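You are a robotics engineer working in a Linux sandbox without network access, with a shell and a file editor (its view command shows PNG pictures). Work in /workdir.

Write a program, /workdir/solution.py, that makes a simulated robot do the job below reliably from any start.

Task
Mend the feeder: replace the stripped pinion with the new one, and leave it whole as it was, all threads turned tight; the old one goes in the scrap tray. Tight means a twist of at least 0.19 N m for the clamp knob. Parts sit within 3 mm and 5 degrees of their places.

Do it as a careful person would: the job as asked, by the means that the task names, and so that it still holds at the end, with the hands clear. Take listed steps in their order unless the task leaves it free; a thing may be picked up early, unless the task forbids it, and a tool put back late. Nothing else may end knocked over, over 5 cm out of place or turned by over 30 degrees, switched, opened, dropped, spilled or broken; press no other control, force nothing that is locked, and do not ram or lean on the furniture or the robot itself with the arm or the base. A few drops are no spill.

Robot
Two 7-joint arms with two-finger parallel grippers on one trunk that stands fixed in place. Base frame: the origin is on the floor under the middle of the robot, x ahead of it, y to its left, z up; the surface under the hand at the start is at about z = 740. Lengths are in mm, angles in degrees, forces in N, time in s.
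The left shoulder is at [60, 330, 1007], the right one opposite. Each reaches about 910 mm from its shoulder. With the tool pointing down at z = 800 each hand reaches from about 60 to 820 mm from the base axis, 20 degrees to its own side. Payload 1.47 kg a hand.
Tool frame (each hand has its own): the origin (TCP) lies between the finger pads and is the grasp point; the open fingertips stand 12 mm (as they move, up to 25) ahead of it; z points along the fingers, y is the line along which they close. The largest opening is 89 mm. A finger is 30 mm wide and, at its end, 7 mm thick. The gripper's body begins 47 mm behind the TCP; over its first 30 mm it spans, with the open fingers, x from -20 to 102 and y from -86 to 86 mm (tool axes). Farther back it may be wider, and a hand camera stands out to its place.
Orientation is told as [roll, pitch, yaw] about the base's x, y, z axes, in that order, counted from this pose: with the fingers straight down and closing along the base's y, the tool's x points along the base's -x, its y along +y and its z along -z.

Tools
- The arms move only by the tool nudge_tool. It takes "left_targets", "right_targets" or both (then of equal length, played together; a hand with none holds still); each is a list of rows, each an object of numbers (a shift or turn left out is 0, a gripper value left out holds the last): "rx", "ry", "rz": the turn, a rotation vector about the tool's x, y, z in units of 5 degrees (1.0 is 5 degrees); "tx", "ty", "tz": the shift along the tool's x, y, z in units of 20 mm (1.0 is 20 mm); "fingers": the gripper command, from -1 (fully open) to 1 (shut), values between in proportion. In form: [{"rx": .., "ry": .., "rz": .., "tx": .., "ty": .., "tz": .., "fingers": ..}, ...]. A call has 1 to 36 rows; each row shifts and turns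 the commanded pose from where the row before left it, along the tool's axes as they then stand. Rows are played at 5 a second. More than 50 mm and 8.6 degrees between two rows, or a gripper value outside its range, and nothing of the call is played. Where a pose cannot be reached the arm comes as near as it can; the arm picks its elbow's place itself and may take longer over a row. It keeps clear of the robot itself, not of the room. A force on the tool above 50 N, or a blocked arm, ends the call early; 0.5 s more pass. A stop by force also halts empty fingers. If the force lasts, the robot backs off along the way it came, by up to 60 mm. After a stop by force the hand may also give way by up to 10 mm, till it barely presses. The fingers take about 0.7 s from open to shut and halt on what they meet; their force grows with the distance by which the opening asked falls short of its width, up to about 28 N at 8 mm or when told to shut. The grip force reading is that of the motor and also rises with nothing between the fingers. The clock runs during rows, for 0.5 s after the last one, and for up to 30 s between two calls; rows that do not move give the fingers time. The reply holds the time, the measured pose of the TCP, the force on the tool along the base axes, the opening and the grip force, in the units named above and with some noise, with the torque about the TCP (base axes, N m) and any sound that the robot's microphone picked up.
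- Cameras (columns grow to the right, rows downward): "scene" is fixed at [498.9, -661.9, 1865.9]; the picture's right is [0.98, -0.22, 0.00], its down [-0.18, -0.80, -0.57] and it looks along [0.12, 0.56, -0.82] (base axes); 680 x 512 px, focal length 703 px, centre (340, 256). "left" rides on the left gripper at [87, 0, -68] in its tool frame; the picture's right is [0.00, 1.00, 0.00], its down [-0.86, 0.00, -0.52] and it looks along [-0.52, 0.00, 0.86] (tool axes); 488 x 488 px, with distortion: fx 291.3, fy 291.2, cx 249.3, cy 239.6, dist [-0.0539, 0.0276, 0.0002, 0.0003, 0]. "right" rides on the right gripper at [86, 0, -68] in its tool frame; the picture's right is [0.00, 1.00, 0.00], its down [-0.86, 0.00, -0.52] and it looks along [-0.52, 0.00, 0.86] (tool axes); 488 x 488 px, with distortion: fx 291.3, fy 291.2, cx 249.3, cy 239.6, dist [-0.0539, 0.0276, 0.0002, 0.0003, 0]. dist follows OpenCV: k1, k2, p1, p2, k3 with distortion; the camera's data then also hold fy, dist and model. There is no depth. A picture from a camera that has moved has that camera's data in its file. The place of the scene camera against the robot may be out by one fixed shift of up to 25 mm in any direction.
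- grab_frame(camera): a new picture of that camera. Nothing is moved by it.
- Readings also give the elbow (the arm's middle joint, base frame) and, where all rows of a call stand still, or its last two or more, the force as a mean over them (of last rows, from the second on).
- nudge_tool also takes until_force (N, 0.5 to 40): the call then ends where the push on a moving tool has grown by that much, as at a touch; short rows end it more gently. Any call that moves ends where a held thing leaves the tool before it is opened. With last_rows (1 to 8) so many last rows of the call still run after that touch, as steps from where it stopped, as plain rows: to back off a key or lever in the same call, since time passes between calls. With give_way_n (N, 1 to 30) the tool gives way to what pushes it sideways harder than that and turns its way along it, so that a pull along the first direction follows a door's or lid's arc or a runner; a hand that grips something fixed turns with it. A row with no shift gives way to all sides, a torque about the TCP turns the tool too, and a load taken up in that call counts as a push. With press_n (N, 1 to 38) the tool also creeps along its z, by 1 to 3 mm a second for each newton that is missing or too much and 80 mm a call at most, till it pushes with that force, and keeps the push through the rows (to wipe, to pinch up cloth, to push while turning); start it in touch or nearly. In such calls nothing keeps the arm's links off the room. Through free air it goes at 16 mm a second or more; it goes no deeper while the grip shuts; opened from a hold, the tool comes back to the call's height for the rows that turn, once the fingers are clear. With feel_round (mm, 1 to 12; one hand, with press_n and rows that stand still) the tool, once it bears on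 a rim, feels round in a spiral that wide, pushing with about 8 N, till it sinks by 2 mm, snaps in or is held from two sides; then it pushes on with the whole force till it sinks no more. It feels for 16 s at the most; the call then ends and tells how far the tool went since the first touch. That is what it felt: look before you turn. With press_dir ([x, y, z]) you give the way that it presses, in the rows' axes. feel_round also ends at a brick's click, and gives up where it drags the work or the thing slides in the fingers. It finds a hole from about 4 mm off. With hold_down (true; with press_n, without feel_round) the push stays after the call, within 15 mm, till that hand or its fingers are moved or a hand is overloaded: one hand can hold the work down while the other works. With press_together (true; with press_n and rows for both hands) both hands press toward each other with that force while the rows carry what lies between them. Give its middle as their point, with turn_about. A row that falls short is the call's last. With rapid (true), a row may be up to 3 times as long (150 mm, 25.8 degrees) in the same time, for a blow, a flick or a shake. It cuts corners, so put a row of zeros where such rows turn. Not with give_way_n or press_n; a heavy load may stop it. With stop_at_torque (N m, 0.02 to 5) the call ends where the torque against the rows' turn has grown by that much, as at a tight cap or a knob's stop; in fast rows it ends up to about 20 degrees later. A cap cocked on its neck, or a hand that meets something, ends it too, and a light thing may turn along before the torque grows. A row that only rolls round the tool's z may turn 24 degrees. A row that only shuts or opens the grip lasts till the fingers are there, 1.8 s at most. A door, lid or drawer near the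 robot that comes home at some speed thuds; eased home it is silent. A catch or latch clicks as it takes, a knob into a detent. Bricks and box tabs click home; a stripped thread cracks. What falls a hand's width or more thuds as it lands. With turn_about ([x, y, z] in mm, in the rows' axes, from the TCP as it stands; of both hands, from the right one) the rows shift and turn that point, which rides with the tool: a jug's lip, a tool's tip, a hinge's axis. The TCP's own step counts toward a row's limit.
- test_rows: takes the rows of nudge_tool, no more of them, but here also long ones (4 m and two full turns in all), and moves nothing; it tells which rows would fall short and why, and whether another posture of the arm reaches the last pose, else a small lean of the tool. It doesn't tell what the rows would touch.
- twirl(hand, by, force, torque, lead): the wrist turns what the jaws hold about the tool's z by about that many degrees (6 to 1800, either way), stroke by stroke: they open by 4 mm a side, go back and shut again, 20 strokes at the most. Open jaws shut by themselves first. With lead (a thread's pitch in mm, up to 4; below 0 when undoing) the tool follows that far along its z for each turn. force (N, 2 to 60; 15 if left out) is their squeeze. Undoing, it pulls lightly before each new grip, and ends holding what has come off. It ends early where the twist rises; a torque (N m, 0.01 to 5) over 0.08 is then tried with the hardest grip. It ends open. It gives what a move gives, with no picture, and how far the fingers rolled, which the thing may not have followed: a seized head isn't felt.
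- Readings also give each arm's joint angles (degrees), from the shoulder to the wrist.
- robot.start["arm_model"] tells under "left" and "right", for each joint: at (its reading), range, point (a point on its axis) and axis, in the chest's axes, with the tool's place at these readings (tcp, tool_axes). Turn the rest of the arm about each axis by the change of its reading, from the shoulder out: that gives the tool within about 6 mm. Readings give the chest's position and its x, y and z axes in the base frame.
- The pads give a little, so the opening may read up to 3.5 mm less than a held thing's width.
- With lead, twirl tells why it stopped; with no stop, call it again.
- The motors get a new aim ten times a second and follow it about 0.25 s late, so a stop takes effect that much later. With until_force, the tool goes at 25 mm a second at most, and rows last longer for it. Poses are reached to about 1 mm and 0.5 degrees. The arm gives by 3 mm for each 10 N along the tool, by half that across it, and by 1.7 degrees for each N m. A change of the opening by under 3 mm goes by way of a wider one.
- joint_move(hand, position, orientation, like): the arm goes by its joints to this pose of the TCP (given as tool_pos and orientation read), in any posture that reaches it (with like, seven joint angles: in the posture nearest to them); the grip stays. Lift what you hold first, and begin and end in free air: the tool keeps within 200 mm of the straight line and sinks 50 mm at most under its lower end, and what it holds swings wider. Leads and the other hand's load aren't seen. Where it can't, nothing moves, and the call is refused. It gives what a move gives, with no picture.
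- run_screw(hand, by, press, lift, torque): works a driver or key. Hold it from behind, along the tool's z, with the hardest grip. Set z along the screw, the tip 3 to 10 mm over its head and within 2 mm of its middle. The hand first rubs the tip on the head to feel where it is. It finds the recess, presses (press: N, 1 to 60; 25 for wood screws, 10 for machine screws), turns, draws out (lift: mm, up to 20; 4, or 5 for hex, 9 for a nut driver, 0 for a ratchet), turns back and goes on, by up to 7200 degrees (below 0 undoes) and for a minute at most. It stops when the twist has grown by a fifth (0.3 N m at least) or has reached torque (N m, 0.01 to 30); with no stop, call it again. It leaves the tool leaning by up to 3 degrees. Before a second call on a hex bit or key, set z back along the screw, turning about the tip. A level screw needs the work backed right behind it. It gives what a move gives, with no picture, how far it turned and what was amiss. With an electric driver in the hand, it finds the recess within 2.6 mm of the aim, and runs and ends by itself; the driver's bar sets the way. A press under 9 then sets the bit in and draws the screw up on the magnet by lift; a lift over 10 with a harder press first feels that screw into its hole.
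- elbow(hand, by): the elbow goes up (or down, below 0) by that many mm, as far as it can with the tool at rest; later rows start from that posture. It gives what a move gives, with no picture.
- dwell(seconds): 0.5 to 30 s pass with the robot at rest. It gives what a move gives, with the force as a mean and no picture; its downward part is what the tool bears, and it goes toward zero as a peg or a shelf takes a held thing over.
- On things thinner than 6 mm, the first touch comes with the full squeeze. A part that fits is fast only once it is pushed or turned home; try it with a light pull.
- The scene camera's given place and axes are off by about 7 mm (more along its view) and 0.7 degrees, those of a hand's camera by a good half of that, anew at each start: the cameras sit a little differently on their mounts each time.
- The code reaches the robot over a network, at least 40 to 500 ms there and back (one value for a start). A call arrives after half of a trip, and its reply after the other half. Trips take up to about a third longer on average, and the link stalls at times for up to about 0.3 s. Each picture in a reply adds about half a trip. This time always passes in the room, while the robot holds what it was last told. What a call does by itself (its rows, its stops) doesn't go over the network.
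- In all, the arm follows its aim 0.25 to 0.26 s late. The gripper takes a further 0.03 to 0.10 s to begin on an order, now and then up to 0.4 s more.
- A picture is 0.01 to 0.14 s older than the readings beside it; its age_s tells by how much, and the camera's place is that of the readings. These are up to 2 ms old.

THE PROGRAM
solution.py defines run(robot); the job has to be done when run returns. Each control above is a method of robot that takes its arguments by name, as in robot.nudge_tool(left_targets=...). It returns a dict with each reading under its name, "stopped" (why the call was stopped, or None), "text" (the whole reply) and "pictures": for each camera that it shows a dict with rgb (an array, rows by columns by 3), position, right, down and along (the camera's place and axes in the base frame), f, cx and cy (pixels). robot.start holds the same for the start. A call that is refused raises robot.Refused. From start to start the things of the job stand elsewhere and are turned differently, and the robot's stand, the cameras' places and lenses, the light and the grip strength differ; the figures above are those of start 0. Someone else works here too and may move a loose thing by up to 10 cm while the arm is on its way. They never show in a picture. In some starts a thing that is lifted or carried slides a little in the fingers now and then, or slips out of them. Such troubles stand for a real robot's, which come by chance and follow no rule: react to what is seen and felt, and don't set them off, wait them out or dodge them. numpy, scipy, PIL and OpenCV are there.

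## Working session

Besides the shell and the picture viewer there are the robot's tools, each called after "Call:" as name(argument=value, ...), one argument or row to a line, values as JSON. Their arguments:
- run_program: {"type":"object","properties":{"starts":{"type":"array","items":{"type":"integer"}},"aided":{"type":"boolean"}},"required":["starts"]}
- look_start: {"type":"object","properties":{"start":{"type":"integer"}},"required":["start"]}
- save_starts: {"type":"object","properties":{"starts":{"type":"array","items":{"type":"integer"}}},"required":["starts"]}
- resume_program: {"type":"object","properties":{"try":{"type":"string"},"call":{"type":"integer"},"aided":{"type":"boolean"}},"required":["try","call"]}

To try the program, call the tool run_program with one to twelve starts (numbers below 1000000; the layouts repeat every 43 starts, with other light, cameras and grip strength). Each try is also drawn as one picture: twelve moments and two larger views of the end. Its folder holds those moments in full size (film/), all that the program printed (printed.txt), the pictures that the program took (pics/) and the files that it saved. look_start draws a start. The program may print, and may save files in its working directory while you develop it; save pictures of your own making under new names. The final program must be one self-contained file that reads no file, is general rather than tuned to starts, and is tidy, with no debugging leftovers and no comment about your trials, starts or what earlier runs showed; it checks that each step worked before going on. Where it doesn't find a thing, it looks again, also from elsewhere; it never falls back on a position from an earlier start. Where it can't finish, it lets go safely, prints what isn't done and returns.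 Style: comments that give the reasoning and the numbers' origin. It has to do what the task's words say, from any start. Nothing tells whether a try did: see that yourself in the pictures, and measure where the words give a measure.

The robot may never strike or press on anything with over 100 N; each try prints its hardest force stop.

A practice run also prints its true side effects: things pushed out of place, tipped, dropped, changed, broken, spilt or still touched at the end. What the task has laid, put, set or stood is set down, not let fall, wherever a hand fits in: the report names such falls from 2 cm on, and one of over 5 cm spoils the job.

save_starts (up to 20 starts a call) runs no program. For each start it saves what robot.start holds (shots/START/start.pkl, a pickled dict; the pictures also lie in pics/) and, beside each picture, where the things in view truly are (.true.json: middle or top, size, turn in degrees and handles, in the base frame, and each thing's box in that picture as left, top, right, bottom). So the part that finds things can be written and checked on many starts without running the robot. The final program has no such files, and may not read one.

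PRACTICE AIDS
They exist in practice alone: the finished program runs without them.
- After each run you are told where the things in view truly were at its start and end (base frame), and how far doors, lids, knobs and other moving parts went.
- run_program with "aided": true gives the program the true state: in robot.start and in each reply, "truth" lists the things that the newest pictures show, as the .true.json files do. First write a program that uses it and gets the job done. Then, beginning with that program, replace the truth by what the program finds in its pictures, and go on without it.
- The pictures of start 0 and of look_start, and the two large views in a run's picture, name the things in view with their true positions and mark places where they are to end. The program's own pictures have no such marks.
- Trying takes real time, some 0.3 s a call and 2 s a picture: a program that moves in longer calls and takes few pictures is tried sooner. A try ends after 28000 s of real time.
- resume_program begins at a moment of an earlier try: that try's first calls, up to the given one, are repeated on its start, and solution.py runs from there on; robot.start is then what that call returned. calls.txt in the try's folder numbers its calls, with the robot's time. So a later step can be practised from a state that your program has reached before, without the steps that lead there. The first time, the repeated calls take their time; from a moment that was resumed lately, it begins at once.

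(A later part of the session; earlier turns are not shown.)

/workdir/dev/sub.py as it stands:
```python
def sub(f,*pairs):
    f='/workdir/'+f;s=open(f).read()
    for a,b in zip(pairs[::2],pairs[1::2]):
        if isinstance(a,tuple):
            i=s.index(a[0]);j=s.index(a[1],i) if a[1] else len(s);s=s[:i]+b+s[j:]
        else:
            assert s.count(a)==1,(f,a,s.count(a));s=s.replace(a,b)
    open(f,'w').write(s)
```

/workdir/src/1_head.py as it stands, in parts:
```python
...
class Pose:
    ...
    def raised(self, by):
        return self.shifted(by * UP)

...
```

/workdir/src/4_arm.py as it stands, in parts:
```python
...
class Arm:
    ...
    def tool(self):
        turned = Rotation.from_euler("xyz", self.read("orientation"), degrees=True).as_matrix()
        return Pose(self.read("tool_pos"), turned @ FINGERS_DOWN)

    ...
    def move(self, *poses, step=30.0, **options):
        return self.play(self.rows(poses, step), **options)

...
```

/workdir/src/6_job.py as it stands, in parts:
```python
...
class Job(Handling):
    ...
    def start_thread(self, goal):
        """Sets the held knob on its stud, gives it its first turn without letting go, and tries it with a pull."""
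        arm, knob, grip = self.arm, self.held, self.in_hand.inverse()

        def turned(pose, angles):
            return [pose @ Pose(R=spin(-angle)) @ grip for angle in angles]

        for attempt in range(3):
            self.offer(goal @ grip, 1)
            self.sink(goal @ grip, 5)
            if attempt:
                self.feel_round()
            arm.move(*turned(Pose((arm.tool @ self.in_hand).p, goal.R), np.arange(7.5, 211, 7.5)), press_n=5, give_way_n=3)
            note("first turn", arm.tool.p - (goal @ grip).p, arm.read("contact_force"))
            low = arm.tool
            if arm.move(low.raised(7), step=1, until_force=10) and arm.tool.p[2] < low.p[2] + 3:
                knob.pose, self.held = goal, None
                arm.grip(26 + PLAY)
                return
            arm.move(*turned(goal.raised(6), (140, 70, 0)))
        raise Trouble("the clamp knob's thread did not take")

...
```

```bash
cd /workdir && sed -n '/tightening the first/,$p' runs/015_start1/trace.txt | cut -c1-260 | head -90
```

```text
## STEP tightening the first knob
## plan clamp knob 16 left [524.61 129.13 771.5    0.    -0.     0.   259.3 ] [605.11  66.25 872.52   0.    -0.     0.   269.93]
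194 685.6 nudge l targ=25 [523.6,130.5,816.6] [-0.1,0.3,-100.6] [-0.3,0.8,0.3] [0.0,0.01,0.0] 39.6 0.0 J [42, 20, -20, 120, 9, 42, 96] 
195 686.5 nudge l targ=1 [523.8,130.2,816.6] [0.0,0.3,-100.7] [0.2,0.8,-0.3] [-0.02,-0.03,-0.01] 39.6 0.1 J [42, 20, -20, 120, 9, 42, 96] 
196 687.6 dwell l seco=0.5 [523.7,130.2,816.7] [0.0,0.3,-100.7] [0.4,-1.5,0.6] [0.01,-0.04,0.0] 39.6 0.0 J [42, 20, -20, 120, 9, 42, 96] 
197 pic left v033
## confirm clamp knob v033 1.0 [ 0.05 -0.03  0.  ]
##    confirmed clamp knob true ([525.0, 129.0, 748.0], -106.0, 0) err [-0.3  0.1  0. ] yaw 5.3 tilt 0.0
198 689.9 nudge l targ=6 forc=6 [525.7,129.0,787.3] [0.3,0.0,-100.8] [0.3,0.1,0.0] [0.0,0.01,-0.04] 39.6 0.0 J [43, 24, -20, 120, 13, 38, 94] 
199 691.4 nudge l targ=4 forc=6 [523.9,129.2,772.9] [-0.3,-0.1,-100.7] [0.2,-0.9,-0.6] [0.01,-0.01,-0.01] 39.6 0.1 J [42, 26, -19, 120, 14, 37, 93] 
200 692.4 nudge l targ=1 [524.9,128.6,771.5] [-0.2,-0.1,-100.7] [0.1,0.4,-0.1] [0.01,0.0,-0.01] 39.6 0.0 J [42, 26, -19, 120, 14, 37, 93] 
201 693.6 nudge l targ=1 [525.1,128.8,771.4] [-0.2,-0.1,-100.7] [0.1,-1.2,0.1] [-0.02,0.02,-0.01] 26.1 23.8 J [42, 26, -19, 120, 14, 37, 93] 
202 695.6 nudge l targ=7 forc=12 n=3 [524.3,128.5,799.8] [-0.2,-0.1,-100.7] [-0.3,-0.4,0.4] [0.04,-0.01,-0.01] 26.1 24.0 J [43, 22, -20, 119, 12, 40, 94] 
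203 698.6 nudge l targ=11 [605.6,65.4,917.7] [0.0,-0.1,-90.0] [0.5,-0.5,0.0] [0.01,-0.01,0.0] 26.1 24.1 J [42, 30, -21, 86, 12, 66, 109] 
204 699.8 dwell l seco=0.5 [605.5,65.5,917.7] [0.0,-0.1,-90.1] [-0.6,-0.3,-0.5] [0.05,0.02,0.0] 26.1 24.0 J [42, 30, -21, 86, 12, 66, 109] 
205 pic left v034
##    in hand v034 clamp knob open 26.1 share 1.0 moved [-0.52  0.    0.26] [-0.   -0.18  0.  ] | prior true ([606.0, 66.0, 895.0], -96.0, 0) err [-0.5 -0.3 -0.7] yaw 5.9 tilt 0.2 | fit err [-0.5 -0.8 -1. ] yaw 5.9 tilt 0.3
206 702.9 nudge l targ=11 forc=4 [605.0,67.2,875.6] [0.0,0.0,-90.1] [0.0,-0.7,0.4] [0.03,0.02,0.03] 26.1 23.8 J [42, 32, -20, 90, 13, 60, 108] 
207 704.0 nudge l targ=1 [606.0,66.9,876.5] [-0.5,-0.2,-90.0] [0.3,-1.3,0.5] [-0.02,0.05,0.02] 26.1 23.8 J [42, 33, -20, 89, 13, 61, 108] 
208 704.9 nudge l targ=1 [604.6,65.8,876.0] [-0.4,-0.1,-90.1] [0.2,0.2,-0.9] [0.01,0.01,0.03] 26.1 23.4 J [42, 33, -20, 89, 13, 61, 108] 
209 705.7 nudge l targ=1 [604.8,65.9,876.0] [-0.4,-0.1,-90.1] [0.5,-0.1,-1.0] [0.0,-0.01,0.01] 26.1 23.4 J [42, 33, -20, 89, 13, 61, 108] 
210 706.6 nudge l targ=1 [605.6,66.5,875.9] [-0.4,-0.1,-90.1] [-0.6,0.4,0.2] [0.01,-0.01,-0.04] 26.1 23.5 J [42, 33, -20, 89, 13, 61, 108] 
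211 707.6 nudge l targ=1 [605.3,66.5,875.9] [0.3,0.0,-90.1] [1.4,-0.5,0.1] [0.0,0.0,0.0] 26.1 23.6 J [42, 32, -21, 90, 12, 60, 108] 
212 708.5 nudge l targ=1 [604.8,65.4,875.7] [-0.4,-0.1,-90.1] [0.9,-0.5,0.2] [0.01,-0.01,-0.02] 26.1 23.7 J [42, 33, -20, 89, 13, 61, 108] 
213 709.3 nudge l targ=1 [605.5,66.6,876.8] [-0.4,-0.1,-90.1] [-0.5,0.6,0.0] [0.02,-0.02,-0.01] 26.1 24.1 J [42, 33, -20, 89, 13, 61, 108] 
214 710.3 nudge l targ=1 [604.9,65.8,876.1] [0.3,0.0,-90.0] [0.4,0.6,0.6] [0.01,-0.03,-0.02] 26.1 24.0 J [42, 32, -21, 90, 12, 60, 108] 
215 711.2 nudge l targ=1 [604.9,65.7,876.0] [-0.4,-0.1,-90.1] [-0.4,0.2,-0.8] [0.0,0.01,-0.01] 26.1 23.9 J [42, 33, -20, 89, 13, 61, 108] 
216 713.0 nudge l targ=6 forc=5 n=2 [605.2,66.1,872.3] [-0.4,-0.1,-90.0] [0.4,0.1,-0.5] [0.01,-0.01,0.01] 26.1 23.5 J [42, 33, -20, 89, 13, 60, 108] stopped in row 6 (left hand): the force on the tool changed by as much as was asked
## sink [ 0.01  0.06 -0.12] [ 0.4  0.1 -0.5]
217 719.2 nudge l targ=28 n=5 n=3 [605.1,66.4,871.6] [-0.2,0.0,59.9] [-2.6,1.8,4.9] [0.05,0.06,0.03] 26.1 23.6 J [12, 32, 18, 90, -11, 59, -88] 
## first turn [-0.09  0.36 -0.82] [-2.6  1.8  4.9]
218 721.5 nudge l targ=8 forc=10 [605.0,66.4,871.6] [-0.2,0.1,60.0] [3.7,-1.4,-4.7] [-0.08,-0.14,0.02] 26.1 24.0 J [12, 32, 18, 90, -11, 59, -88] 
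219 727.5 nudge l targ=27 [604.9,65.6,873.6] [-0.2,0.1,-90.1] [11.4,-4.6,-14.7] [-0.1,-0.22,-0.01] 26.1 23.8 J [39, 32, -17, 90, 10, 60, 110] 
220 728.7 nudge l targ=1 forc=4 [604.9,65.7,873.8] [-0.1,0.0,-90.1] [3.7,-0.8,-0.1] [-0.03,0.01,0.0] 26.1 24.6 J [39, 32, -16, 90, 10, 60, 110] stopped in row 1 (left hand): the force on the tool changed by as much as was asked
## PRINT Trying again: the clamp knob met something above its seat.
221 729.9 nudge l targ=8 forc=12 n=3 [604.9,65.7,873.8] [0.0,0.0,-90.0] [2.8,-1.3,-0.7] [0.0,0.0,-0.06] 26.1 24.0 J [39, 32, -16, 90, 10, 60, 110] stopped in row 4 (left hand): the force on the tool changed by as much as was asked
222 731.2 nudge l targ=8 forc=12 n=3 [604.9,65.7,873.8] [0.0,0.0,-90.0] [0.3,-0.6,0.8] [-0.04,-0.01,0.0] 26.1 23.8 J [39, 32, -16, 90, 10, 60, 110] stopped in row 3 (left hand): the force on the tool changed by as much as was asked
223 732.4 nudge l targ=8 forc=12 n=3 [604.9,65.7,873.9] [-0.1,0.0,-90.0] [2.0,0.1,-0.9] [-0.02,0.07,-0.01] 26.1 23.5 J [39, 32, -16, 90, 10, 60, 110] stopped in row 4 (left hand): the force on the tool changed by as much as was asked
224 733.7 nudge l targ=7 forc=12 n=3 [604.9,65.7,873.9] [-0.1,0.0,-90.0] [-0.2,0.4,0.6] [0.02,0.02,-0.02] 26.1 23.7 J [39, 32, -16, 90, 10, 60, 110] stopped in row 3 (left hand): the force on the tool changed by as much as was asked
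225 734.8 nudge l targ=1 [604.9,65.6,874.0] [-0.1,0.0,-90.0] [0.0,0.1,-0.7] [0.0,0.03,0.04] 39.0 0.1 J [39, 32, -16, 90, 10, 60, 110] 
226 736.2 nudge l targ=4 [604.6,65.9,888.6] [-0.1,0.0,-90.0] [-0.5,0.6,-0.1] [-0.01,-0.02,0.02] 39.0 0.1 J [39, 31, -17, 89, 10, 62, 110] 
227 737.1 nudge l targ=1 [603.3,65.6,916.1] [-0.1,0.1,-90.0] [0.3,0.5,0.0] [0.04,0.01,-0.04] 39.0 0.0 J [39, 30, -17, 87, 9, 65, 110] 
## PRINT Trying again: the clamp knob does not come free.
228 739.5 nudge l targ=9 forc=15 [604.5,65.3,959.1] [0.0,0.0,-90.0] [0.4,-0.4,-0.9] [0.02,0.01,0.01] 39.0 0.1 J [39, 28, -17, 82, 8, 72, 111] 
229 742.2 dwell l seco=2 [604.4,65.3,958.7] [-0.1,0.0,-90.0] [-1.0,-0.1,-0.2] [-0.02,0.03,0.04] 39.0 0.1 J [39, 28, -17, 82, 8, 72, 111] 
230 744.0 nudge l targ=5 [613.5,100.3,945.4] [-0.2,0.1,-105.2] [0.1,-0.3,0.3] [-0.01,-0.01,0.03] 39.0 0.0 J [35, 27, -15, 85, 7, 69, 93] 
231 745.3 nudge l targ=1 [613.5,100.1,945.7] [-0.1,0.1,-105.1] [1.3,-0.4,0.0] [0.0,0.0,0.0] 88.9 0.0 J [35, 27, -15, 85, 7, 69, 93] 
232 746.4 dwell l seco=0.5 [613.5,100.1,945.7] [-0.1,0.1,-105.1] [-0.2,0.1,0.4] [-0.04,0.03,0.01] 88.9 0.1 J [35, 27, -15, 85, 7, 69, 93] 
233 pic left v035
234 750.1 nudge l targ=12 [484.9,7.7,841.4] [0.3,40.1,-164.6] [0.3,-1.2,-0.5] [-0.01,-0.02,0.0] 88.9 0.0 J [63, 17, -18, 126, -63, 33, 115] 
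235 751.2 dwell l seco=0.5 [485.0,7.6,841.5] [0.4,40.0,-164.6] [0.0,0.8,-0.2] [0.02,0.01,-0.01] 88.9 0.1 J [63, 17, -18, 126, -63, 33, 115] 
236 pic left v036
237 754.7 nudge l targ=12 [639.6,120.0,947.1] [-0.3,-0.1,-165.2] [-0.4,-0.6,0.1] [-0.02,0.02,0.0] 88.9 0.1 J [26, 30, -8, 79, 4, 71, 32] 
238 755.9 dwell l seco=0.5 [639.8,120.0,947.3] [-0.3,0.0,-165.2] [0.1,-0.7,0.6] [0.02,0.05,-0.04] 88.9 0.0 J [26, 30, -8, 79, 4, 71, 32] 
239 pic left v037
240 760.0 nudge l targ=15 [580.4,29.7,895.9] [-0.1,0.1,-75.1] [0.1,-1.0,0.0] [0.0,-0.02,-0.02] 88.9 0.1 J [47, 31, -22, 89, 12, 62, 127] 
241 761.1 dwell l seco=0.5 [580.6,29.9,896.3] [0.0,0.0,-75.1] [0.3,-0.4,0.4] [-0.03,0.0,-0.04] 88.9 0.1 J [47, 30, -22, 89, 12, 62, 127] 
242 pic left v038
243 765.0 nudge l targ=14 [602.0,42.8,896.8] [0.0,0.0,-164.8] [-0.1,-0.3,-0.4] [0.0,-0.01,-0.01] 88.9 0.1 J [33, 32, -6, 86, 4, 63, 41] 
244 766.2 dwell l seco=0.5 [601.9,42.7,896.7] [0.0,0.0,-164.7] [0.2,0.3,0.0] [0.01,-0.01,0.01] 88.9 0.0 J [33, 32, -6, 86, 4, 63, 41] 
245 pic left v039
## recognise clamp knob ['v038', 'v039'] [(0, 798.0, 0.17, 0.06), (42, 798.0, 0.13, 0.05), (42, 798.0, 0.14, 0.06), (90, 798.0, 0.22, 0.05), (90, 798.0, 0.21, 0.06), (180, 798.0, 0.15, 0.03)]
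## recognise clamp knob ['v038', 'v039'] [(3, 840.3, 0.94, 0.84), (3, 840.4, 0.89, 0.84), (4, 840.3, 0.87, 0.84), (87, 838.0, 0.46, 0.87), (88, 838.2, 0.5, 0.85), (177, 844.1, 0.94, 0.84)]
##    found clamp knob true ([605.0, 66.0, 849.0], -98.0, 0) err [-0.1  0.1 -0.4] yaw 8.0 tilt 2.6
246 770.4 nudge l targ=13 [605.8,67.1,916.0] [-0.1,-0.1,119.8] [0.3,-0.7,-0.2] [0.0,-0.01,0.0] 88.9 0.0 J [21, 29, 6, 86, -4, 65, -32] 
247 771.7 nudge l targ=1 [605.9,67.2,916.0] [-0.1,-0.1,119.8] [1.4,0.5,0.5] [0.0,0.01,0.01] 38.3 0.0 J [21, 29, 6, 86, -4, 65, -32] 
248 773.7 nudge l targ=6 forc=6 [604.4,65.9,887.1] [0.3,0.3,119.8] [-1.1,-0.5,-0.6] [0.0,0.0,0.0] 38.3 0.1 J [20, 30, 7, 89, -3, 61, -32] 
249 775.1 nudge l targ=4 forc=6 [604.8,66.7,871.2] [-0.2,0.2,120.4] [-0.2,0.4,0.4] [-0.01,-0.03,0.01] 38.3 0.0 J [21, 31, 6, 91, -4, 58, -32] 
250 813.9 twirl l by=540 forc=30 lead=1.0 torq=0.33 [604.6,66.6,870.5] [-0.4,0.1,120.0] [0.2,0.2,0.6] [-0.02,0.0,0.02] 38.7 0.0 J [17, 31, 11, 91, -7, 58, -30] fingers rolled: 540.0 / strokes: 5
## twirl 540 None 540.0 [604.6  66.6 870.5]
251 814.7 nudge l targ=1 [604.7,66.5,871.7] [-0.4,0.1,120.0] [0.9,-0.1,-0.2] [0.01,0.0,0.02] 38.7 0.1 J [17, 31, 11, 91, -7, 58, -30] 
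252 854.4 twirl l by=540 forc=30 lead=1.0 torq=0.33 [604.6,66.5,871.4] [-0.6,-0.7,120.0] [0.4,-0.1,0.2] [0.05,-0.02,0.0] 38.7 0.1 J [16, 32, 12, 90, -8, 59, -29] fingers rolled: 540.0 / strokes: 5
## twirl 540 None 540.0 [604.6  66.5 871.4]
253 855.2 nudge l targ=1 [605.7,66.6,871.2] [-0.3,-0.1,120.0] [0.1,0.9,0.4] [0.0,0.07,0.02] 38.7 0.1 J [16, 32, 12, 90, -8, 59, -29] 
254 856.1 nudge l targ=1 [605.0,65.5,871.5] [-0.3,-0.2,119.9] [0.1,0.2,0.2] [0.01,0.0,0.01] 38.7 0.0 J [16, 32, 12, 90, -8, 59, -29] 
255 857.0 nudge l targ=1 [604.1,66.4,872.7] [-0.4,-0.2,119.9] [0.4,-0.8,-0.1] [0.01,0.01,0.03] 38.7 0.0 J [16, 32, 12, 90, -8, 59, -29] 
256 857.9 nudge l targ=1 [605.2,66.2,871.2] [0.1,-0.1,119.9] [-0.6,0.7,0.1] [-0.03,0.05,-0.04] 38.7 0.0 J [16, 32, 13, 90, -8, 59, -30] 
257 896.7 twirl l by=540 forc=30 lead=1.0 torq=0.33 [605.1,65.9,871.6] [0.2,-0.4,120.3] [0.0,-0.5,0.1] [0.0,0.0,0.0] 37.8 0.1 J [15, 32, 13, 89, -8, 60, -29] fingers rolled: 540.0 / strokes: 5
## twirl 540 None 540.0 [605.1  65.9 871.6]
258 936.6 twirl l by=540 forc=30 lead=1.0 torq=0.33 [605.0,66.7,870.7] [0.8,-0.8,120.0] [-0.7,0.4,0.3] [-0.01,0.03,-0.02] 37.8 0.0 J [15, 33, 14, 88, -8, 61, -29] fingers rolled: 540.0 / strokes: 5
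## twirl 540 None 540.0 [605.   66.7 870.7]
259 937.5 nudge l targ=1 [605.3,66.2,871.6] [0.7,-0.4,120.0] [1.0,0.4,-0.6] [-0.02,-0.01,0.0] 37.8 0.0 J [15, 32, 14, 89, -8, 60, -29] 
260 938.4 nudge l targ=1 [605.5,66.2,872.0] [0.0,-0.1,120.0] [-0.8,-0.8,-0.2] [0.0,-0.03,-0.02] 37.8 0.1 J [15, 32, 14, 90, -8, 59, -29] 
261 951.0 twirl l by=540 forc=30 lead=1.0 torq=0.33 [605.1,65.9,871.6] [0.0,-0.1,96.3] [-0.2,0.6,0.4] [-0.03,0.01,-0.01] 37.8 0.1 J [12, 32, 18, 90, -11, 60, -51] fingers rolled: 11.0 / strokes: 2 / stopped: the twist at the wrist rose to the torque asked for
## twirl 540 the twist at the wrist rose to the torque asked for 11.0 [605.1  65.9 871.6]
262 952.3 nudge l targ=1 [605.1,65.9,871.5] [0.0,-0.1,96.3] [0.3,0.2,0.7] [0.02,0.0,0.01] 38.7 0.0 J [12, 32, 18, 90, -11, 60, -51] 
263 954.0 nudge l targ=5 [604.7,66.1,916.1] [0.0,0.0,96.3] [0.1,0.2,0.4] [0.02,0.04,-0.03] 39.2 0.1 J [12, 30, 18, 86, -10, 65, -52] 
264 955.2 dwell l seco=0.5 [604.5,66.1,916.5] [0.0,-0.1,96.3] [-0.7,0.5,0.7] [-0.02,0.03,0.0] 39.2 0.1 J [12, 30, 18, 86, -10, 65, -52] 
265 pic left v040
## seated clamp knob 0.94 [ 0.    0.   -0.56]
```

```bash
cd /workdir && for s in 1 5 14 18 30 0; do echo == $s; grep -B2 -A1 '## first turn' runs/015_start$s/trace.txt | grep -v 'targ=28\|^--' | sed 's/ J \[.*\]//' | cut -c1-200; done
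```

```text
== 1
## sink [ 0.01  0.06 -0.12] [ 0.4  0.1 -0.5]
## first turn [-0.09  0.36 -0.82] [-2.6  1.8  4.9]
218 721.5 nudge l targ=8 forc=10 [605.0,66.4,871.6] [-0.2,0.1,60.0] [3.7,-1.4,-4.7] [-0.08,-0.14,0.02] 26.1 24.0 
## sink [ 0.03 -0.05  0.18] [ 0.2 -0.1  0. ]
## first turn [-0.27 -0.35 -0.62] [-1.8  1.3  4.1]
290 996.4 nudge l targ=7 forc=10 [604.8,-65.9,871.4] [-0.4,-0.1,59.6] [0.8,-2.5,-5.3] [-0.03,-0.01,-0.02] 26.1 23.7 
## feel it sank and bears again, or is held from two sides [604.9 -65.5 872.8]
## first turn [-0.17 -0.25  0.18] [-2.   1.   5.2]
308 1029.3 nudge l targ=8 forc=10 [604.9,-65.9,872.3] [-0.3,-0.2,59.5] [3.1,-2.5,-5.2] [-0.03,-0.06,-0.04] 26.1 24.0 
== 5
## sink [ 0.16 -0.07  0.19] [ 0.2 -0.7  0.4]
## first turn [ 0.06  0.13 -0.61] [0.3 0.7 5.8]
229 755.4 nudge l targ=8 forc=10 [654.9,16.3,872.1] [0.1,0.0,60.0] [6.3,-4.5,-4.6] [-0.03,-0.05,0.02] 26.0 22.7 
## sink [0.13 0.01 0.29] [ 0.3 -0.8  0.2]
## first turn [-0.47  0.31 -0.51] [-1.4 -1.1  5.9]
291 1022.8 nudge r targ=8 forc=10 [654.7,-115.6,872.1] [-0.9,0.1,90.0] [5.4,2.5,-4.5] [0.04,-0.15,0.03] 25.9 23.0 
## feel  it sank and bears again, or is held from two side [ 654.4 -115.4  876.7]
## first turn [-0.17 -0.09  3.29] [-5.4 -1.2  7.3]
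311 1056.0 nudge r targ=7 forc=10 [655.0,-116.0,876.0] [-0.4,0.5,89.9] [6.0,0.9,-5.4] [0.0,-0.08,0.0] 24.6 22.8 
== 14
## sink [ 0.22 -0.42 -0.29] [0.5 0.3 0. ]
## first turn [-0.08 -0.22 -0.79] [-1.1  0.5  4.4]
223 747.6 nudge l targ=8 forc=10 [654.8,166.1,872.2] [0.2,0.2,60.2] [4.4,-0.8,-5.5] [-0.01,-0.08,-0.02] 26.3 27.8 
## sink [ 0.25  0.18 -0.39] [-0.4  0.3 -1. ]
## first turn [ 0.05 -0.32 -1.19] [-2.7  0.5  6.2]
304 1066.8 nudge l targ=8 forc=10 [654.9,34.0,870.8] [0.1,-0.3,59.6] [2.8,-2.4,-4.6] [0.0,-0.07,0.04] 26.0 28.0 
## feel it sank and bears again, or is held from two sides [654.4  34.2 872.2]
## first turn [ 0.25 -0.12 -0.79] [-2.4  0.4  6.8]
311 1092.5 nudge l targ=8 forc=10 [655.1,34.2,871.3] [0.0,-0.4,59.9] [2.2,-0.6,-8.9] [-0.01,-0.09,-0.01] 26.0 27.7 
## sink [ 0.03 -0.58 -0.39] [-0.2 -0.6  1.8]
## first turn [-0.17 -0.58 -0.99] [-0.3  0.3  5.5]
353 1172.6 nudge l targ=7 forc=10 [654.7,34.3,871.9] [-0.5,0.0,60.2] [6.8,-1.9,-5.4] [-0.03,-0.17,0.0] 26.0 27.9 
== 18
## sink [ 0.01 -0.1  -0.26] [-0.2  0.4  1.1]
## first turn [-0.39 -1.5  -0.66] [-1.5  1.1  4.2]
261 757.0 nudge l targ=8 forc=10 [654.7,65.5,872.0] [0.0,-0.1,59.9] [-2.6,0.4,-8.2] [-0.07,0.0,-0.03] 25.8 27.9 
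## sink [ 0.19  0.1  -0.06] [ 0.  -0.3  0.7]
## first turn [ 0.09  0.7  -0.76] [ 3.  -0.5  3.8]
310 827.7 nudge l targ=7 forc=10 [655.0,66.4,871.8] [-0.1,0.0,59.5] [4.1,-2.0,-5.7] [-0.06,-0.13,-0.02] 26.1 28.0 
## feel None [655.2  66.1 871.5]
## first turn [-0.01  0.6  -2.06] [ 2.1 -3.1  5. ]
325 870.0 nudge l targ=7 forc=10 [655.0,66.4,870.4] [-0.3,-0.6,60.5] [5.5,-4.8,-5.7] [-0.12,-0.23,0.06] 26.1 27.5 
## sink [ 0.12 -0.39 -0.05] [ 1.  -0.4  0.6]
## first turn [-0.28  0.61 -0.75] [-1.5  2.2  4.4]
366 933.5 nudge l targ=8 forc=10 [654.8,66.5,871.9] [-0.5,-0.4,60.5] [3.6,-0.9,-6.2] [-0.05,-0.08,0.05] 25.8 28.2 
## feel it sank and bears again, or is held from two sides [655.1  65.9 875.4]
## first turn [-0.08  0.61  1.95] [-1.9  1.5  5.1]
373 956.9 nudge l targ=7 forc=10 [655.0,66.5,874.6] [-0.4,-0.2,60.5] [2.3,-1.1,-7.3] [-0.07,-0.05,-0.01] 25.8 27.7 
## feel None [655.   65.5 875.2]
## first turn [0.32 0.51 2.35] [0.2 1.9 5.2]
383 993.6 nudge l targ=7 forc=10 [655.3,66.5,875.1] [-0.3,0.3,60.0] [7.8,-0.5,-3.8] [0.03,-0.21,0.0] 25.3 27.4 
## sink [ 0.03  0.21 -0.25] [ 0.6 -0.3 -0.3]
## first turn [ 0.13 -0.49 -1.25] [-1.5  0.   3.3]
426 1060.0 nudge l targ=7 forc=10 [654.9,65.7,871.1] [0.1,-0.3,59.7] [4.3,-2.5,-4.0] [-0.11,-0.11,0.0] 26.0 27.7 
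## sink [ 0.16  0.32 -0.06] [-0.7 -0.3  1. ]
## first turn [-0.04 -0.78 -0.66] [-3.1 -2.2  6.5]
498 1329.3 nudge r targ=8 forc=10 [654.9,-66.3,871.7] [0.0,0.1,89.8] [2.3,-1.1,-5.8] [-0.01,-0.06,0.02] 26.0 27.6 
== 30
## sink [-0.08 -0.13 -0.13] [ 0.4 -0.5  0. ]
## first turn [-0.08 -0.33 -0.83] [-2.1  1.2  5.1]
245 732.9 nudge l targ=7 forc=10 [604.8,166.2,872.1] [0.0,0.0,60.0] [3.1,-2.7,-5.6] [-0.02,-0.08,-0.01] 26.2 27.9 
## sink [-0.06  0.19  0.27] [0.4 0.1 0.3]
## first turn [ 0.24  0.69 -0.63] [-2.  -0.4  5.3]
289 806.8 nudge l targ=8 forc=10 [604.9,166.6,872.0] [-0.1,-0.2,60.2] [3.8,-3.6,-6.2] [-0.09,-0.12,0.0] 26.1 28.4 
## feel it sank and bears again, or is held from two sides [604.3 165.5 873.1]
## first turn [ 0.74  1.19 -0.23] [-1.6  0.7  5.3]
296 831.9 nudge l targ=7 forc=10 [605.5,167.0,872.4] [0.3,-0.3,60.3] [4.0,-0.9,-6.5] [-0.02,-0.09,-0.05] 25.6 27.6 
## feel it sank and bears again, or is held from two sides [603.8 166.1 875.2]
## first turn [0.14 0.39 1.67] [ 1.2 -0.6  4.5]
304 858.4 nudge l targ=8 forc=10 [604.9,166.2,874.3] [0.2,0.0,59.9] [3.8,-2.8,-5.5] [-0.04,-0.11,-0.04] 25.6 27.9 
## sink [0.08 0.3  0.27] [ 0.1  0.2 -0.4]
## first turn [ 0.18  0.2  -0.43] [-2.6  0.4  5.3]
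342 927.0 nudge l targ=8 forc=10 [605.0,166.2,871.5] [-0.2,-0.1,60.1] [4.2,-2.0,-6.7] [-0.06,-0.13,0.0] 26.2 27.9 
## sink [-0.05  0.02  0.27] [ 0.3 -0.4  0. ]
## first turn [-0.35 -1.48 -0.43] [-2.9  1.   6.2]
434 1236.5 nudge l targ=8 forc=10 [604.6,33.5,872.1] [0.1,0.3,59.8] [3.0,-1.7,-4.9] [-0.02,-0.05,-0.01] 25.9 28.1 
## feel it sank and bears again, or is held from two sides [604.5  34.9 872.8]
443 1260.8 nudge l targ=29 n=5 n=3 [604.9,33.9,872.1] [0.0,0.2,60.0] [0.8,1.2,4.1] [-0.01,0.03,0.0] 25.9 28.4 
## first turn [-0.05 -1.08 -0.43] [0.8 1.2 4.1]
444 1262.9 nudge l targ=7 forc=10 [605.0,33.9,872.1] [0.1,0.2,59.5] [4.7,-0.1,-3.1] [-0.06,-0.16,-0.02] 25.9 28.1 
## feel it sank and bears again, or is held from two sides [604.7  34.6 873.2]
## first turn [-0.05 -0.88 -0.53] [0.1 1.1 4.8]
452 1289.0 nudge l targ=8 forc=10 [604.8,34.1,872.0] [0.0,0.1,59.8] [5.5,-2.1,-5.0] [-0.07,-0.13,0.04] 25.7 28.2 
## sink [-0.03  0.17  0.07] [ 0.  -1.  -0.5]
## first turn [-0.03 -0.63 -0.63] [-1.8  0.7  5.1]
491 1357.1 nudge l targ=8 forc=10 [604.8,33.8,872.1] [0.2,0.0,59.6] [3.5,-2.2,-5.4] [-0.07,-0.1,-0.01] 25.7 27.9 
## feel it sank and bears again, or is held from two sides [604.4  34.5 873.7]
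## first turn [ 0.17 -0.33 -0.33] [-1.2  2.7  6.3]
499 1381.7 nudge l targ=8 forc=10 [605.1,34.1,872.4] [0.3,0.4,59.5] [5.4,-3.8,-5.4] [-0.09,-0.18,-0.01] 25.7 27.2 
## feel it sank and bears again, or is held from two sides [604.5  34.5 873.8]
## first turn [ 0.27 -0.43 -0.23] [ 0.3 -0.7  4.1]
509 1408.4 nudge l targ=7 forc=10 [605.1,34.1,872.6] [0.2,0.1,59.8] [3.3,-2.2,-3.9] [-0.09,-0.09,0.0] 25.7 27.9 
## sink [ 0.05 -0.05  0.07] [0.4 0.7 0.2]
## first turn [ 0.05  0.25 -0.53] [-2.1  1.   4.9]
554 1483.7 nudge l targ=8 forc=10 [604.9,34.4,872.3] [0.0,0.2,60.6] [3.4,-0.5,-8.1] [-0.08,-0.15,0.02] 25.9 27.9 
== 0
## sink [-0.12 -0.12 -0.21] [0.8 0.3 0.2]
## first turn [-0.12  0.38 -1.01] [-0.6  1.9  5.2]
274 800.5 nudge l targ=7 forc=10 [654.9,116.7,871.3] [-0.2,0.1,59.3] [2.4,-1.4,-5.7] [-0.11,-0.15,0.0] 26.2 28.1 
## sink [-0.31 -0.51 -0.21] [-0.1  1.  -0.1]
## first turn [-0.41 -0.91 -0.61] [-0.4  1.3  4.1]
360 931.5 nudge l targ=7 forc=10 [654.6,116.0,872.3] [-0.2,-0.2,60.2] [5.8,-1.3,-6.4] [-0.05,-0.16,0.04] 25.9 28.1 
## sink [ 0.36 -0.26  0.09] [-0.9 -0.2 -0.4]
## first turn [ 0.16  1.04 -0.61] [-1.1  1.3  5.9]
461 1253.3 nudge l targ=7 forc=10 [655.1,-15.1,871.8] [-0.2,0.1,59.7] [2.4,-1.4,-4.2] [0.02,0.03,0.0] 26.3 27.6 
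## feel it sank and bears again, or is held from two sides [654.7 -16.4 872.7]
## first turn [ 0.26  1.04 -0.31] [-1.8  0.7  5.2]
479 1285.3 nudge l targ=8 forc=10 [655.2,-15.1,872.1] [-0.4,-0.2,59.8] [5.3,-1.9,-5.7] [-0.06,-0.08,0.0] 25.9 28.3 
## feel it sank and bears again, or is held from two sides [654.  -15.9 874.1]
## first turn [0.26 1.14 0.69] [-2.  -0.3  5.5]
490 1313.6 nudge l targ=7 forc=10 [655.3,-15.0,873.0] [-0.2,0.3,59.7] [2.4,-2.2,-6.0] [-0.09,-0.07,0.0] 26.0 28.1 
## sink [ 0.14 -0.19 -0.01] [0.6 0.2 0.6]
## first turn [ 0.44  0.21 -0.51] [-1.   1.8  4.4]
540 1391.8 nudge l targ=7 forc=10 [655.3,-15.6,872.1] [0.0,-0.1,59.8] [2.2,0.3,-4.1] [0.04,-0.01,0.05] 26.0 27.8 
```

```bash
cd /workdir && python3 - <<'E'
import sys; sys.path.insert(0,'dev')
from sub import sub
sub('src/6_job.py',
"""            if arm.move(low.raised(7), step=1, until_force=10) and arm.tool.p[2] < low.p[2] + 3:
""",
"""            arm.move(low.raised(10), step=1, until_force=10)
            if arm.tool.p[2] < low.p[2] + 2.5:
""")
E
for s in 18 0; do echo == $s; sed '/tightening the first/,$d' runs/015_start$s/log.txt | grep -v 'recognise\|confirm [a-z]* [a-z]* v\|bore\|twirl' | cut -c1-230; tail -1 runs/015_start$s/log.txt; done
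```

```text
== 18
[0 0s] STEP finding the feeder, the new pinion and the tray
[4 11s] spot v000 0.82 (array([654.16,   1.55, 740.  ]), 90)
[4 11s] card 100 None
[22 39s] calibrate [654.9    0.12 740.49  89.81   6.09   0.45   1.04  -3.42  -0.06   0.01   0.09   0.     0.     0.     0.     0.     0.  ] [0.75 0.46 0.75 0.59]
[22 39s] card 321.0 (array([825., -70., 740.]), 9)
[41 77s] calibrate [654.99   0.02 740.06  90.     6.07   0.05   0.82  -3.17  -0.05   0.15  -0.03  -1.24   0.7   -0.23  -0.28  -0.18  -0.33] [0.74 0.45 0.7  0.65]
[41 77s] card 463.0 (array([ 830., -100.,  740.]), 9)
[47 90s]    found scrap tray true ([626.0, -217.0, 755.0], -85.0, 0) err [-0.7  0.1  0. ] yaw 0.0 tilt 0.0
[53 100s]    found new pinion true ([743.0, 8.0, 753.0], 85.0, 0) err [-0.5 -0.6  0. ] yaw -0.6 tilt 0.0
[53 100s] STEP taking the first knob off
[72 302s]    in hand v017 clamp knob open 25.5 share 1.0 moved [-0.33 -0.    0.13] [0.   0.04 0.  ] | prior true ([550.0, -66.0, 792.0], -5.0, 0) err [-0.4  0.1  0.2] yaw -5.1 tilt 0.2 | fit err [-0.2 -0.1  0.1] yaw -5.1 tilt 0.2
[74 307s] set down clamp knob -0.2
[79 311s]    confirmed clamp knob true ([550.0, -65.0, 748.0], -5.0, 0) err [0.  0.3 0. ] yaw -5.1 tilt 0.0
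[79 311s] STEP taking the second knob off
[96 510s]    in hand v019 clamp knob open 25.6 share 1.0 moved [-0.07 -0.    0.38] [-0.    0.28 -0.  ] | prior true ([549.0, 64.0, 793.0], -105.0, 0) err [-0.  -0.5  0.6] yaw 5.3 tilt 0.2 | fit err [ 0.  -0.6  0.2] yaw 5.3 tilt 0.
[98 515s] set down clamp knob 0.1
[103 519s]    confirmed clamp knob true ([551.0, 66.0, 748.0], -106.0, 0) err [-0.  -0.1  0. ] yaw 5.9 tilt 0.0
[103 519s] STEP taking the bridge off
[103 519s] plan gear bridge 41 left [654.99   0.02 856.06   0.    -0.     0.    90.  ] [475. 180. 768.   0.  -0.   0.  90.]
[114 539s]    in hand v022 gear bridge open 26.1 share 0.96 moved [ 0.02  0.   -0.71] [-0.    0.19  0.04] | prior true ([475.0, 179.0, 792.0], -90.0, 1) err [ 0.3  0.5 -0.1] yaw -0.0 tilt 0.0 | fit err [0.3 0.5 0.6] yaw -0.0 tilt 
[116 543s] set down gear bridge -0.0
[121 548s]    confirmed gear bridge true ([475.0, 180.0, 748.0], -90.0, 0) err [-0.5  0.3  0. ] yaw 0.0 tilt 0.0
[121 548s] STEP putting the old pinion in the tray
[121 548s] plan stripped pinion 139 right [ 654.99   30.02  838.06    0.     -0.      0.   -120.  ] [ 625.33 -216.89  784.      0.     -0.      0.   -120.  ]
[137 576s]    in hand v025 stripped pinion open 17.0 share 0.74 moved [ 0.5  -0.   -0.65] [-0.   -0.19  0.43] | prior true ([625.0, -216.0, 801.0], -90.0, 0) err [ 0.2  0.1 -0. ] yaw -0.0 tilt 0.0 | fit err [0.4 0.6 0.6] yaw -0.4 
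[137 576s]    confirmed scrap tray true ([626.0, -217.0, 755.0], -85.0, 0) err [-0.3 -0.   0. ] yaw 0.1 tilt 0.0
[139 580s] set down stripped pinion -0.1
[144 585s]    confirmed stripped pinion true ([625.0, -217.0, 757.0], -90.0, 0) err [ 0.4 -0.4  0. ] yaw 0.3 tilt 0.0
[144 585s] STEP fitting the new pinion
[144 585s] plan new pinion 218 right [ 743.53    8.82  783.62   16.25  -11.65    0.   -125.64] [ 516.04    1.45  783.62   16.25  -11.65    0.   -125.64]
[148 591s]    confirmed new pinion true ([743.0, 8.0, 753.0], 85.0, 0) err [-0.5 -0.5  0. ] yaw -0.5 tilt 0.0
[156 604s]    in hand v028 new pinion open 17.2 share 0.98 moved [0.33 0.   0.1 ] [-0.   -0.95 -1.51] | prior true ([516.0, -1.0, 798.0], 85.0, 1) err [ 0.4 -0.1  0. ] yaw -0.5 tilt 0.0 | fit err [0.6 0.2 0. ] yaw 1.0 tilt 1.1
[158 609s] set down new pinion 0.1
[163 613s]    confirmed new pinion true ([514.0, 1.0, 753.0], 84.0, 0) err [0.3 0.2 0. ] yaw 0.5 tilt 0.0
[163 613s] plan new pinion 114 left [514.35   1.24 780.     0.    -0.     0.   114.51] [654.99  30.02 838.06   0.    -0.     0.   120.  ]
[168 627s]    confirmed new pinion true ([476.0, 71.0, 753.0], 84.0, 0) err [ 38.3 -69.8   0. ] yaw 0.5 tilt 0.0
[168 627s] PRINT Trying again: the new pinion is no longer where it was.
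[180 646s]    found new pinion true ([476.0, 71.0, 753.0], 84.0, 0) err [0.3 0.3 0. ] yaw 0.3 tilt 0.0
[180 646s] plan new pinion 94 left [476.3   71.3  780.     0.    -0.     0.   114.27] [654.99  30.02 838.06   0.    -0.     0.   120.  ]
[184 654s]    confirmed new pinion true ([476.0, 71.0, 753.0], 84.0, 0) err [0.3 0.4 0. ] yaw 0.4 tilt 0.0
[195 668s]    in hand v035 new pinion open 17.2 share 0.99 moved [ 0.03 -0.   -0.17] [-0.   -0.38  0.  ] | prior true ([654.0, 30.0, 856.0], 91.0, 0) err [ 0.1  0.6 -0.6] yaw -0.8 tilt 0.3 | fit err [ 0.2  0.6 -0.4] yaw -0.8 tilt 
[201 678s] sink [ 0.05  0.02 -0.56] [-3.7  1.7  7.1]
[206 682s] seated new pinion 0.77 [ 0.    0.   -0.05]
[206 682s]    seated new pinion true ([655.0, 30.0, 811.0], 90.0, 0) err [-0.   0.   0.1] yaw 0.0 tilt 0.0
[206 682s] STEP putting the bridge back
[206 682s] plan gear bridge 41 left [474.48 180.33 768.     0.    -0.     0.    90.02] [654.99   0.02 856.06   0.    -0.     0.    90.  ]
[210 688s]    confirmed gear bridge true ([475.0, 180.0, 748.0], -90.0, 0) err [-0.8  0.1  0. ] yaw -0.1 tilt 0.0
[219 700s]    in hand v038 gear bridge open 26.2 share 0.96 moved [ 0.25 -0.    0.22] [ 0.   -0.12  0.28] | prior true ([655.0, -1.0, 882.0], -90.0, 0) err [0.3 0.4 0.3] yaw -0.1 tilt 0.0 | fit err [0.3 0.2 0.1] yaw -0.3 tilt 0.1
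[228 712s] sink [ 0.61 -0.1  -0.16] [-2.4  0.9  4.9]
[233 716s] seated gear bridge 0.98 [ 0.4  -0.44  0.2 ]
[233 716s]    seated gear bridge true ([655.0, -1.0, 836.0], -90.0, 0) err [-0.   1.   0.1] yaw 0.0 tilt 0.0
[548 1562s] real time 1350 cpu 28 pics 75
== 0
[0 0s] STEP finding the feeder, the new pinion and the tray
[4 11s] spot v000 0.82 (array([652.85,  44.76, 740.  ]), 89)
[4 11s] card 100 None
[22 44s] calibrate [654.96  50.4  740.27  89.82   6.    -4.03  -0.36  -2.01   0.06  -0.27  -0.39   0.     0.     0.     0.     0.     0.  ] [0.74 0.43 0.74 0.55]
[22 44s] card 349.0 (array([840., -30., 740.]), 16)
[41 84s] calibrate [654.99  50.26 740.11  89.89   6.02  -4.21  -0.48  -1.96   0.06  -0.21  -0.42  -4.04  -0.16   3.15  -0.08  -0.06  -0.19] [0.75 0.42 0.61 0.58]
[41 84s] card 460.0 (array([840., -30., 740.]), 16)
[47 98s]    found scrap tray true ([579.0, -123.0, 755.0], -110.0, 0) err [-0.3  0.5  0. ] yaw 0.2 tilt 0.0
[53 110s]    found new pinion true ([538.0, 52.0, 753.0], 97.0, 0) err [0.3 0.5 0. ] yaw -0.1 tilt 0.0
[53 110s] STEP taking the first knob off
[75 320s]    in hand v017 clamp knob open 25.5 share 0.97 moved [-1.17  0.    2.51] [ 0.    0.03 -0.  ] | prior true ([512.0, -16.0, 792.0], -5.0, 0) err [-0.1  0.   1.7] yaw -5.7 tilt 0.2 | fit err [ 0.8 -0.8 -0.8] yaw -5.7 tilt 
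[77 324s] set down clamp knob -1.0
[82 329s]    confirmed clamp knob true ([509.0, -14.0, 748.0], -6.0, 0) err [-0.5 -0.4  0. ] yaw -4.9 tilt 0.0
[82 329s] STEP taking the second knob off
[104 534s]    in hand v019 clamp knob open 25.1 share 1.0 moved [-0.49  0.    0.26] [-0.   -0.09 -0.  ] | prior true ([534.0, 126.0, 793.0], -95.0, 0) err [ 0.4 -0.1 -0.8] yaw 5.2 tilt 0.0 | fit err [ 0.7 -0.5 -1.1] yaw 5.2 tilt 0
[106 539s] set down clamp knob -0.5
[111 544s]    confirmed clamp knob true ([536.0, 124.0, 748.0], -96.0, 0) err [-0.3  0.6  0. ] yaw 6.0 tilt 0.0
[111 544s] STEP taking the bridge off
[111 544s] plan gear bridge 20 left [654.99  50.26 856.11   0.    -0.     0.    89.89] [440.   210.   768.     0.    -0.     0.    89.89]
[131 575s]    in hand v022 gear bridge open 26.2 share 0.92 moved [-0.09  0.    1.29] [ 0.   -0.1   0.22] | prior true ([438.0, 211.0, 792.0], -90.0, 0) err [ 0.2 -0.4  1.2] yaw -0.1 tilt 0.4 | fit err [ 0.2 -0.3 -0.1] yaw -0.3 ti
[133 580s] set down gear bridge 1.5
[138 584s]    confirmed gear bridge true ([441.0, 210.0, 748.0], -90.0, 0) err [-0.1  0.3  0. ] yaw -0.5 tilt 0.0
[138 584s] STEP putting the old pinion in the tray
[138 584s] plan stripped pinion 83 left [657.78  75.51 840.33  -8.67  -4.98   0.   119.89] [ 581.4  -127.28  786.22   -8.67   -4.98    0.    119.89]
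[154 608s]    in hand v025 stripped pinion open 17.3 share 0.74 moved [-0.01  0.   -0.49] [-0.    0.65  0.36] | prior true ([580.0, -121.0, 803.0], -90.0, 0) err [-0.2 -0.6  0.1] yaw -0.1 tilt 0.0 | fit err [-0.2 -0.5  0.6] yaw -0
[154 608s]    confirmed scrap tray true ([579.0, -123.0, 755.0], -110.0, 0) err [-0.1  0.4  0. ] yaw 0.2 tilt 0.0
[156 613s] set down stripped pinion 0.1
[161 617s]    confirmed stripped pinion true ([578.0, -123.0, 757.0], -90.0, 0) err [-0.5  0.8  0. ] yaw -0.4 tilt 0.0
[161 617s] STEP fitting the new pinion
[161 617s] plan new pinion 75 left [538.27  52.46 780.     0.    -0.     0.   126.9 ] [655.05  80.26 838.11   0.    -0.     0.   119.89]
[165 624s]    confirmed new pinion true ([538.0, 52.0, 753.0], 97.0, 0) err [0.4 0.4 0. ] yaw -0.1 tilt 0.0
[177 639s]    in hand v028 new pinion open 17.3 share 0.87 moved [-0.28 -0.    0.52] [-0.   -0.75 -0.91] | prior true ([656.0, 80.0, 857.0], 90.0, 1) err [-0.2 -0.2 -0.1] yaw -0.3 tilt 0.5 | fit err [-0.3  0.  -0.6] yaw 0.6 tilt 0
[186 653s] sink [-0.25 -0.12 -0.01] [-2.8  1.9  6.3]
[191 659s] seated new pinion 0.77 [0.   0.   0.42]
[191 659s]    seated new pinion true ([655.0, 80.0, 811.0], 90.0, 0) err [0.  0.3 0.1] yaw -0.3 tilt 0.0
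[191 659s] STEP putting the bridge back
[191 659s] plan gear bridge 20 left [440.93 210.28 768.     0.    -0.     0.    89.52] [654.99  50.26 856.11   0.    -0.     0.    89.89]
[195 666s]    confirmed gear bridge true ([475.0, 259.0, 748.0], -90.0, 0) err [-34.1 -48.7   0. ] yaw -0.5 tilt 0.0
[195 666s] PRINT Trying again: the gear bridge is no longer where it was.
[207 686s]    found gear bridge true ([475.0, 259.0, 748.0], -90.0, 0) err [-0.2 -0.2  0. ] yaw -0.4 tilt 180.0
[207 686s] plan gear bridge 23 left [474.8  258.8  767.     0.    -0.     0.    89.58] [430.    80.   767.     0.    -0.     0.    89.58]
[211 695s]    confirmed gear bridge true ([475.0, 259.0, 748.0], -90.0, 0) err [-0.4 -0.1  0. ] yaw -0.5 tilt 180.0
[217 705s] EVENT stopped in row 8 (left hand): the held thing left the tool; the commanded pose is now the measured one
[217 705s] PRINT Trying again: a part slipped out of the fingers.
[230 725s]    found gear bridge true ([474.0, 259.0, 748.0], -90.0, 0) err [0.5 0.  0. ] yaw -0.4 tilt 0.0
[230 725s] plan gear bridge 20 left [474.55 259.01 768.     0.    -0.     0.    89.56] [654.99  50.26 856.11   0.    -0.     0.    89.89]
[234 734s]    confirmed gear bridge true ([474.0, 259.0, 748.0], -90.0, 0) err [0.5 0.5 0. ] yaw -0.4 tilt 0.0
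[242 747s]    in hand v039 gear bridge open 26.1 share 0.94 moved [0.5  0.   0.15] [-0.   -0.09  0.05] | prior true ([655.0, 50.0, 882.0], -90.0, 0) err [ 0.1  1.  -0.2] yaw -0.4 tilt 0.4 | fit err [ 0.1  0.5 -0.3] yaw -0.5 tilt 0
[252 760s] sink [ 0.51  0.05 -0.21] [-2.3  1.9  7.7]
[257 766s] seated gear bridge 0.98 [ 0.59 -0.61 -0.28]
[257 766s]    seated gear bridge true ([656.0, 50.0, 836.0], -90.0, 0) err [-1.   0.3  0.1] yaw -0.0 tilt 0.0
[612 1669s] real time 1343 cpu 28 pics 82
```

```bash
cd /workdir && tail -22 runs/015_start5/log.txt | cut -c1-330; ls runs/015_start5/*.png | tail -3
```

```text
[309 1048s] feel  it sank and bears again, or is held from two side [ 654.4 -115.4  876.7]
[310 1054s] first turn [-0.17 -0.09  3.29] [-5.4 -1.2  7.3]
[313 1064s] PRINT Trying again: the clamp knob met something above its seat.
[315 1068s] EVENT stopped in row 5 (right hand): the held thing left the tool; the commanded pose is now the measured one
[315 1068s] PRINT Trying again: a part slipped out of the fingers.
[328 1088s] recognise clamp knob ['v045', 'v046'] [(0, 744.0, 0.36, 0.46), (42, 744.0, 0.31, 0.45), (42, 744.0, 0.32, 0.44), (90, 744.0, 0.27, 0.55), (90, 744.0, 0.4, 0.61), (180, 744.0, 0.27, 0.46)]
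[328 1088s] recognise clamp knob ['v045', 'v046'] [(6, 745.7, 0.43, 0.45), (9, 749.2, 0.41, 0.43), (4, 748.9, 0.43, 0.44), (90, 743.8, 0.29, 0.55), (93, 743.2, 0.43, 0.61), (169, 748.7, 0.44, 0.44)]
[331 1093s] recognise clamp knob ['v045', 'v047'] [(0, 744.0, 0.35, 0.53), (42, 744.0, 0.39, 0.56), (42, 744.0, 0.34, 0.58), (90, 744.0, 0.31, 0.67), (90, 744.0, 0.33, 0.68), (180, 744.0, 0.41, 0.53)]
[331 1093s] recognise clamp knob ['v045', 'v047'] [(13, 743.9, 0.34, 0.51), (36, 746.3, 0.35, 0.55), (53, 742.7, 0.42, 0.6), (87, 743.5, 0.28, 0.64), (79, 742.2, 0.54, 0.74), (137, 744.4, 0.39, 0.5)]
[331 1093s] recognise clamp knob ['v046', 'v047'] [(0, 744.0, 0.32, 0.41), (42, 744.0, 0.31, 0.42), (42, 744.0, 0.37, 0.46), (90, 744.0, 0.3, 0.54), (90, 744.0, 0.26, 0.58), (180, 744.0, 0.36, 0.38)]
[331 1093s] recognise clamp knob ['v046', 'v047'] [(28, 745.3, 0.47, 0.44), (29, 744.4, 0.47, 0.43), (46, 743.9, 0.35, 0.47), (99, 743.8, 0.27, 0.51), (92, 742.4, 0.28, 0.57), (154, 746.5, 0.45, 0.43)]
[331 1093s]    found clamp knob true ([519.0, -156.0, 757.0], 131.0, 90) err [-1.9 -1.4 -1.4] yaw -12.8 tilt 79.2
[331 1093s] PRINT Trying again: the hands can't get at the clamp knob.
[333 1100s] PRINT Trying again: the hands can't get at the clamp knob.
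[335 1106s] PRINT Trying again: the hands can't get at the clamp knob.
[337 1112s] PRINT Trying again: the hands can't get at the clamp knob.
[339 1118s] PRINT Trying again: the hands can't get at the clamp knob.
[341 1124s] PRINT Trying again: the hands can't get at the clamp knob.
[343 1130s] PRINT Trying again: the hands can't get at the clamp knob.
[345 1136s] PRINT Trying again: the hands can't get at the clamp knob.
[345 1136s] PRINT Stopped because the hands can't get at the clamp knob. Not done: tightening the second knob; a last look at the tray; moving the hands clear.
[348 1147s] real time 1028 cpu 28 pics 48
runs/015_start5/v045.png
runs/015_start5/v046.png
runs/015_start5/v047.png
```

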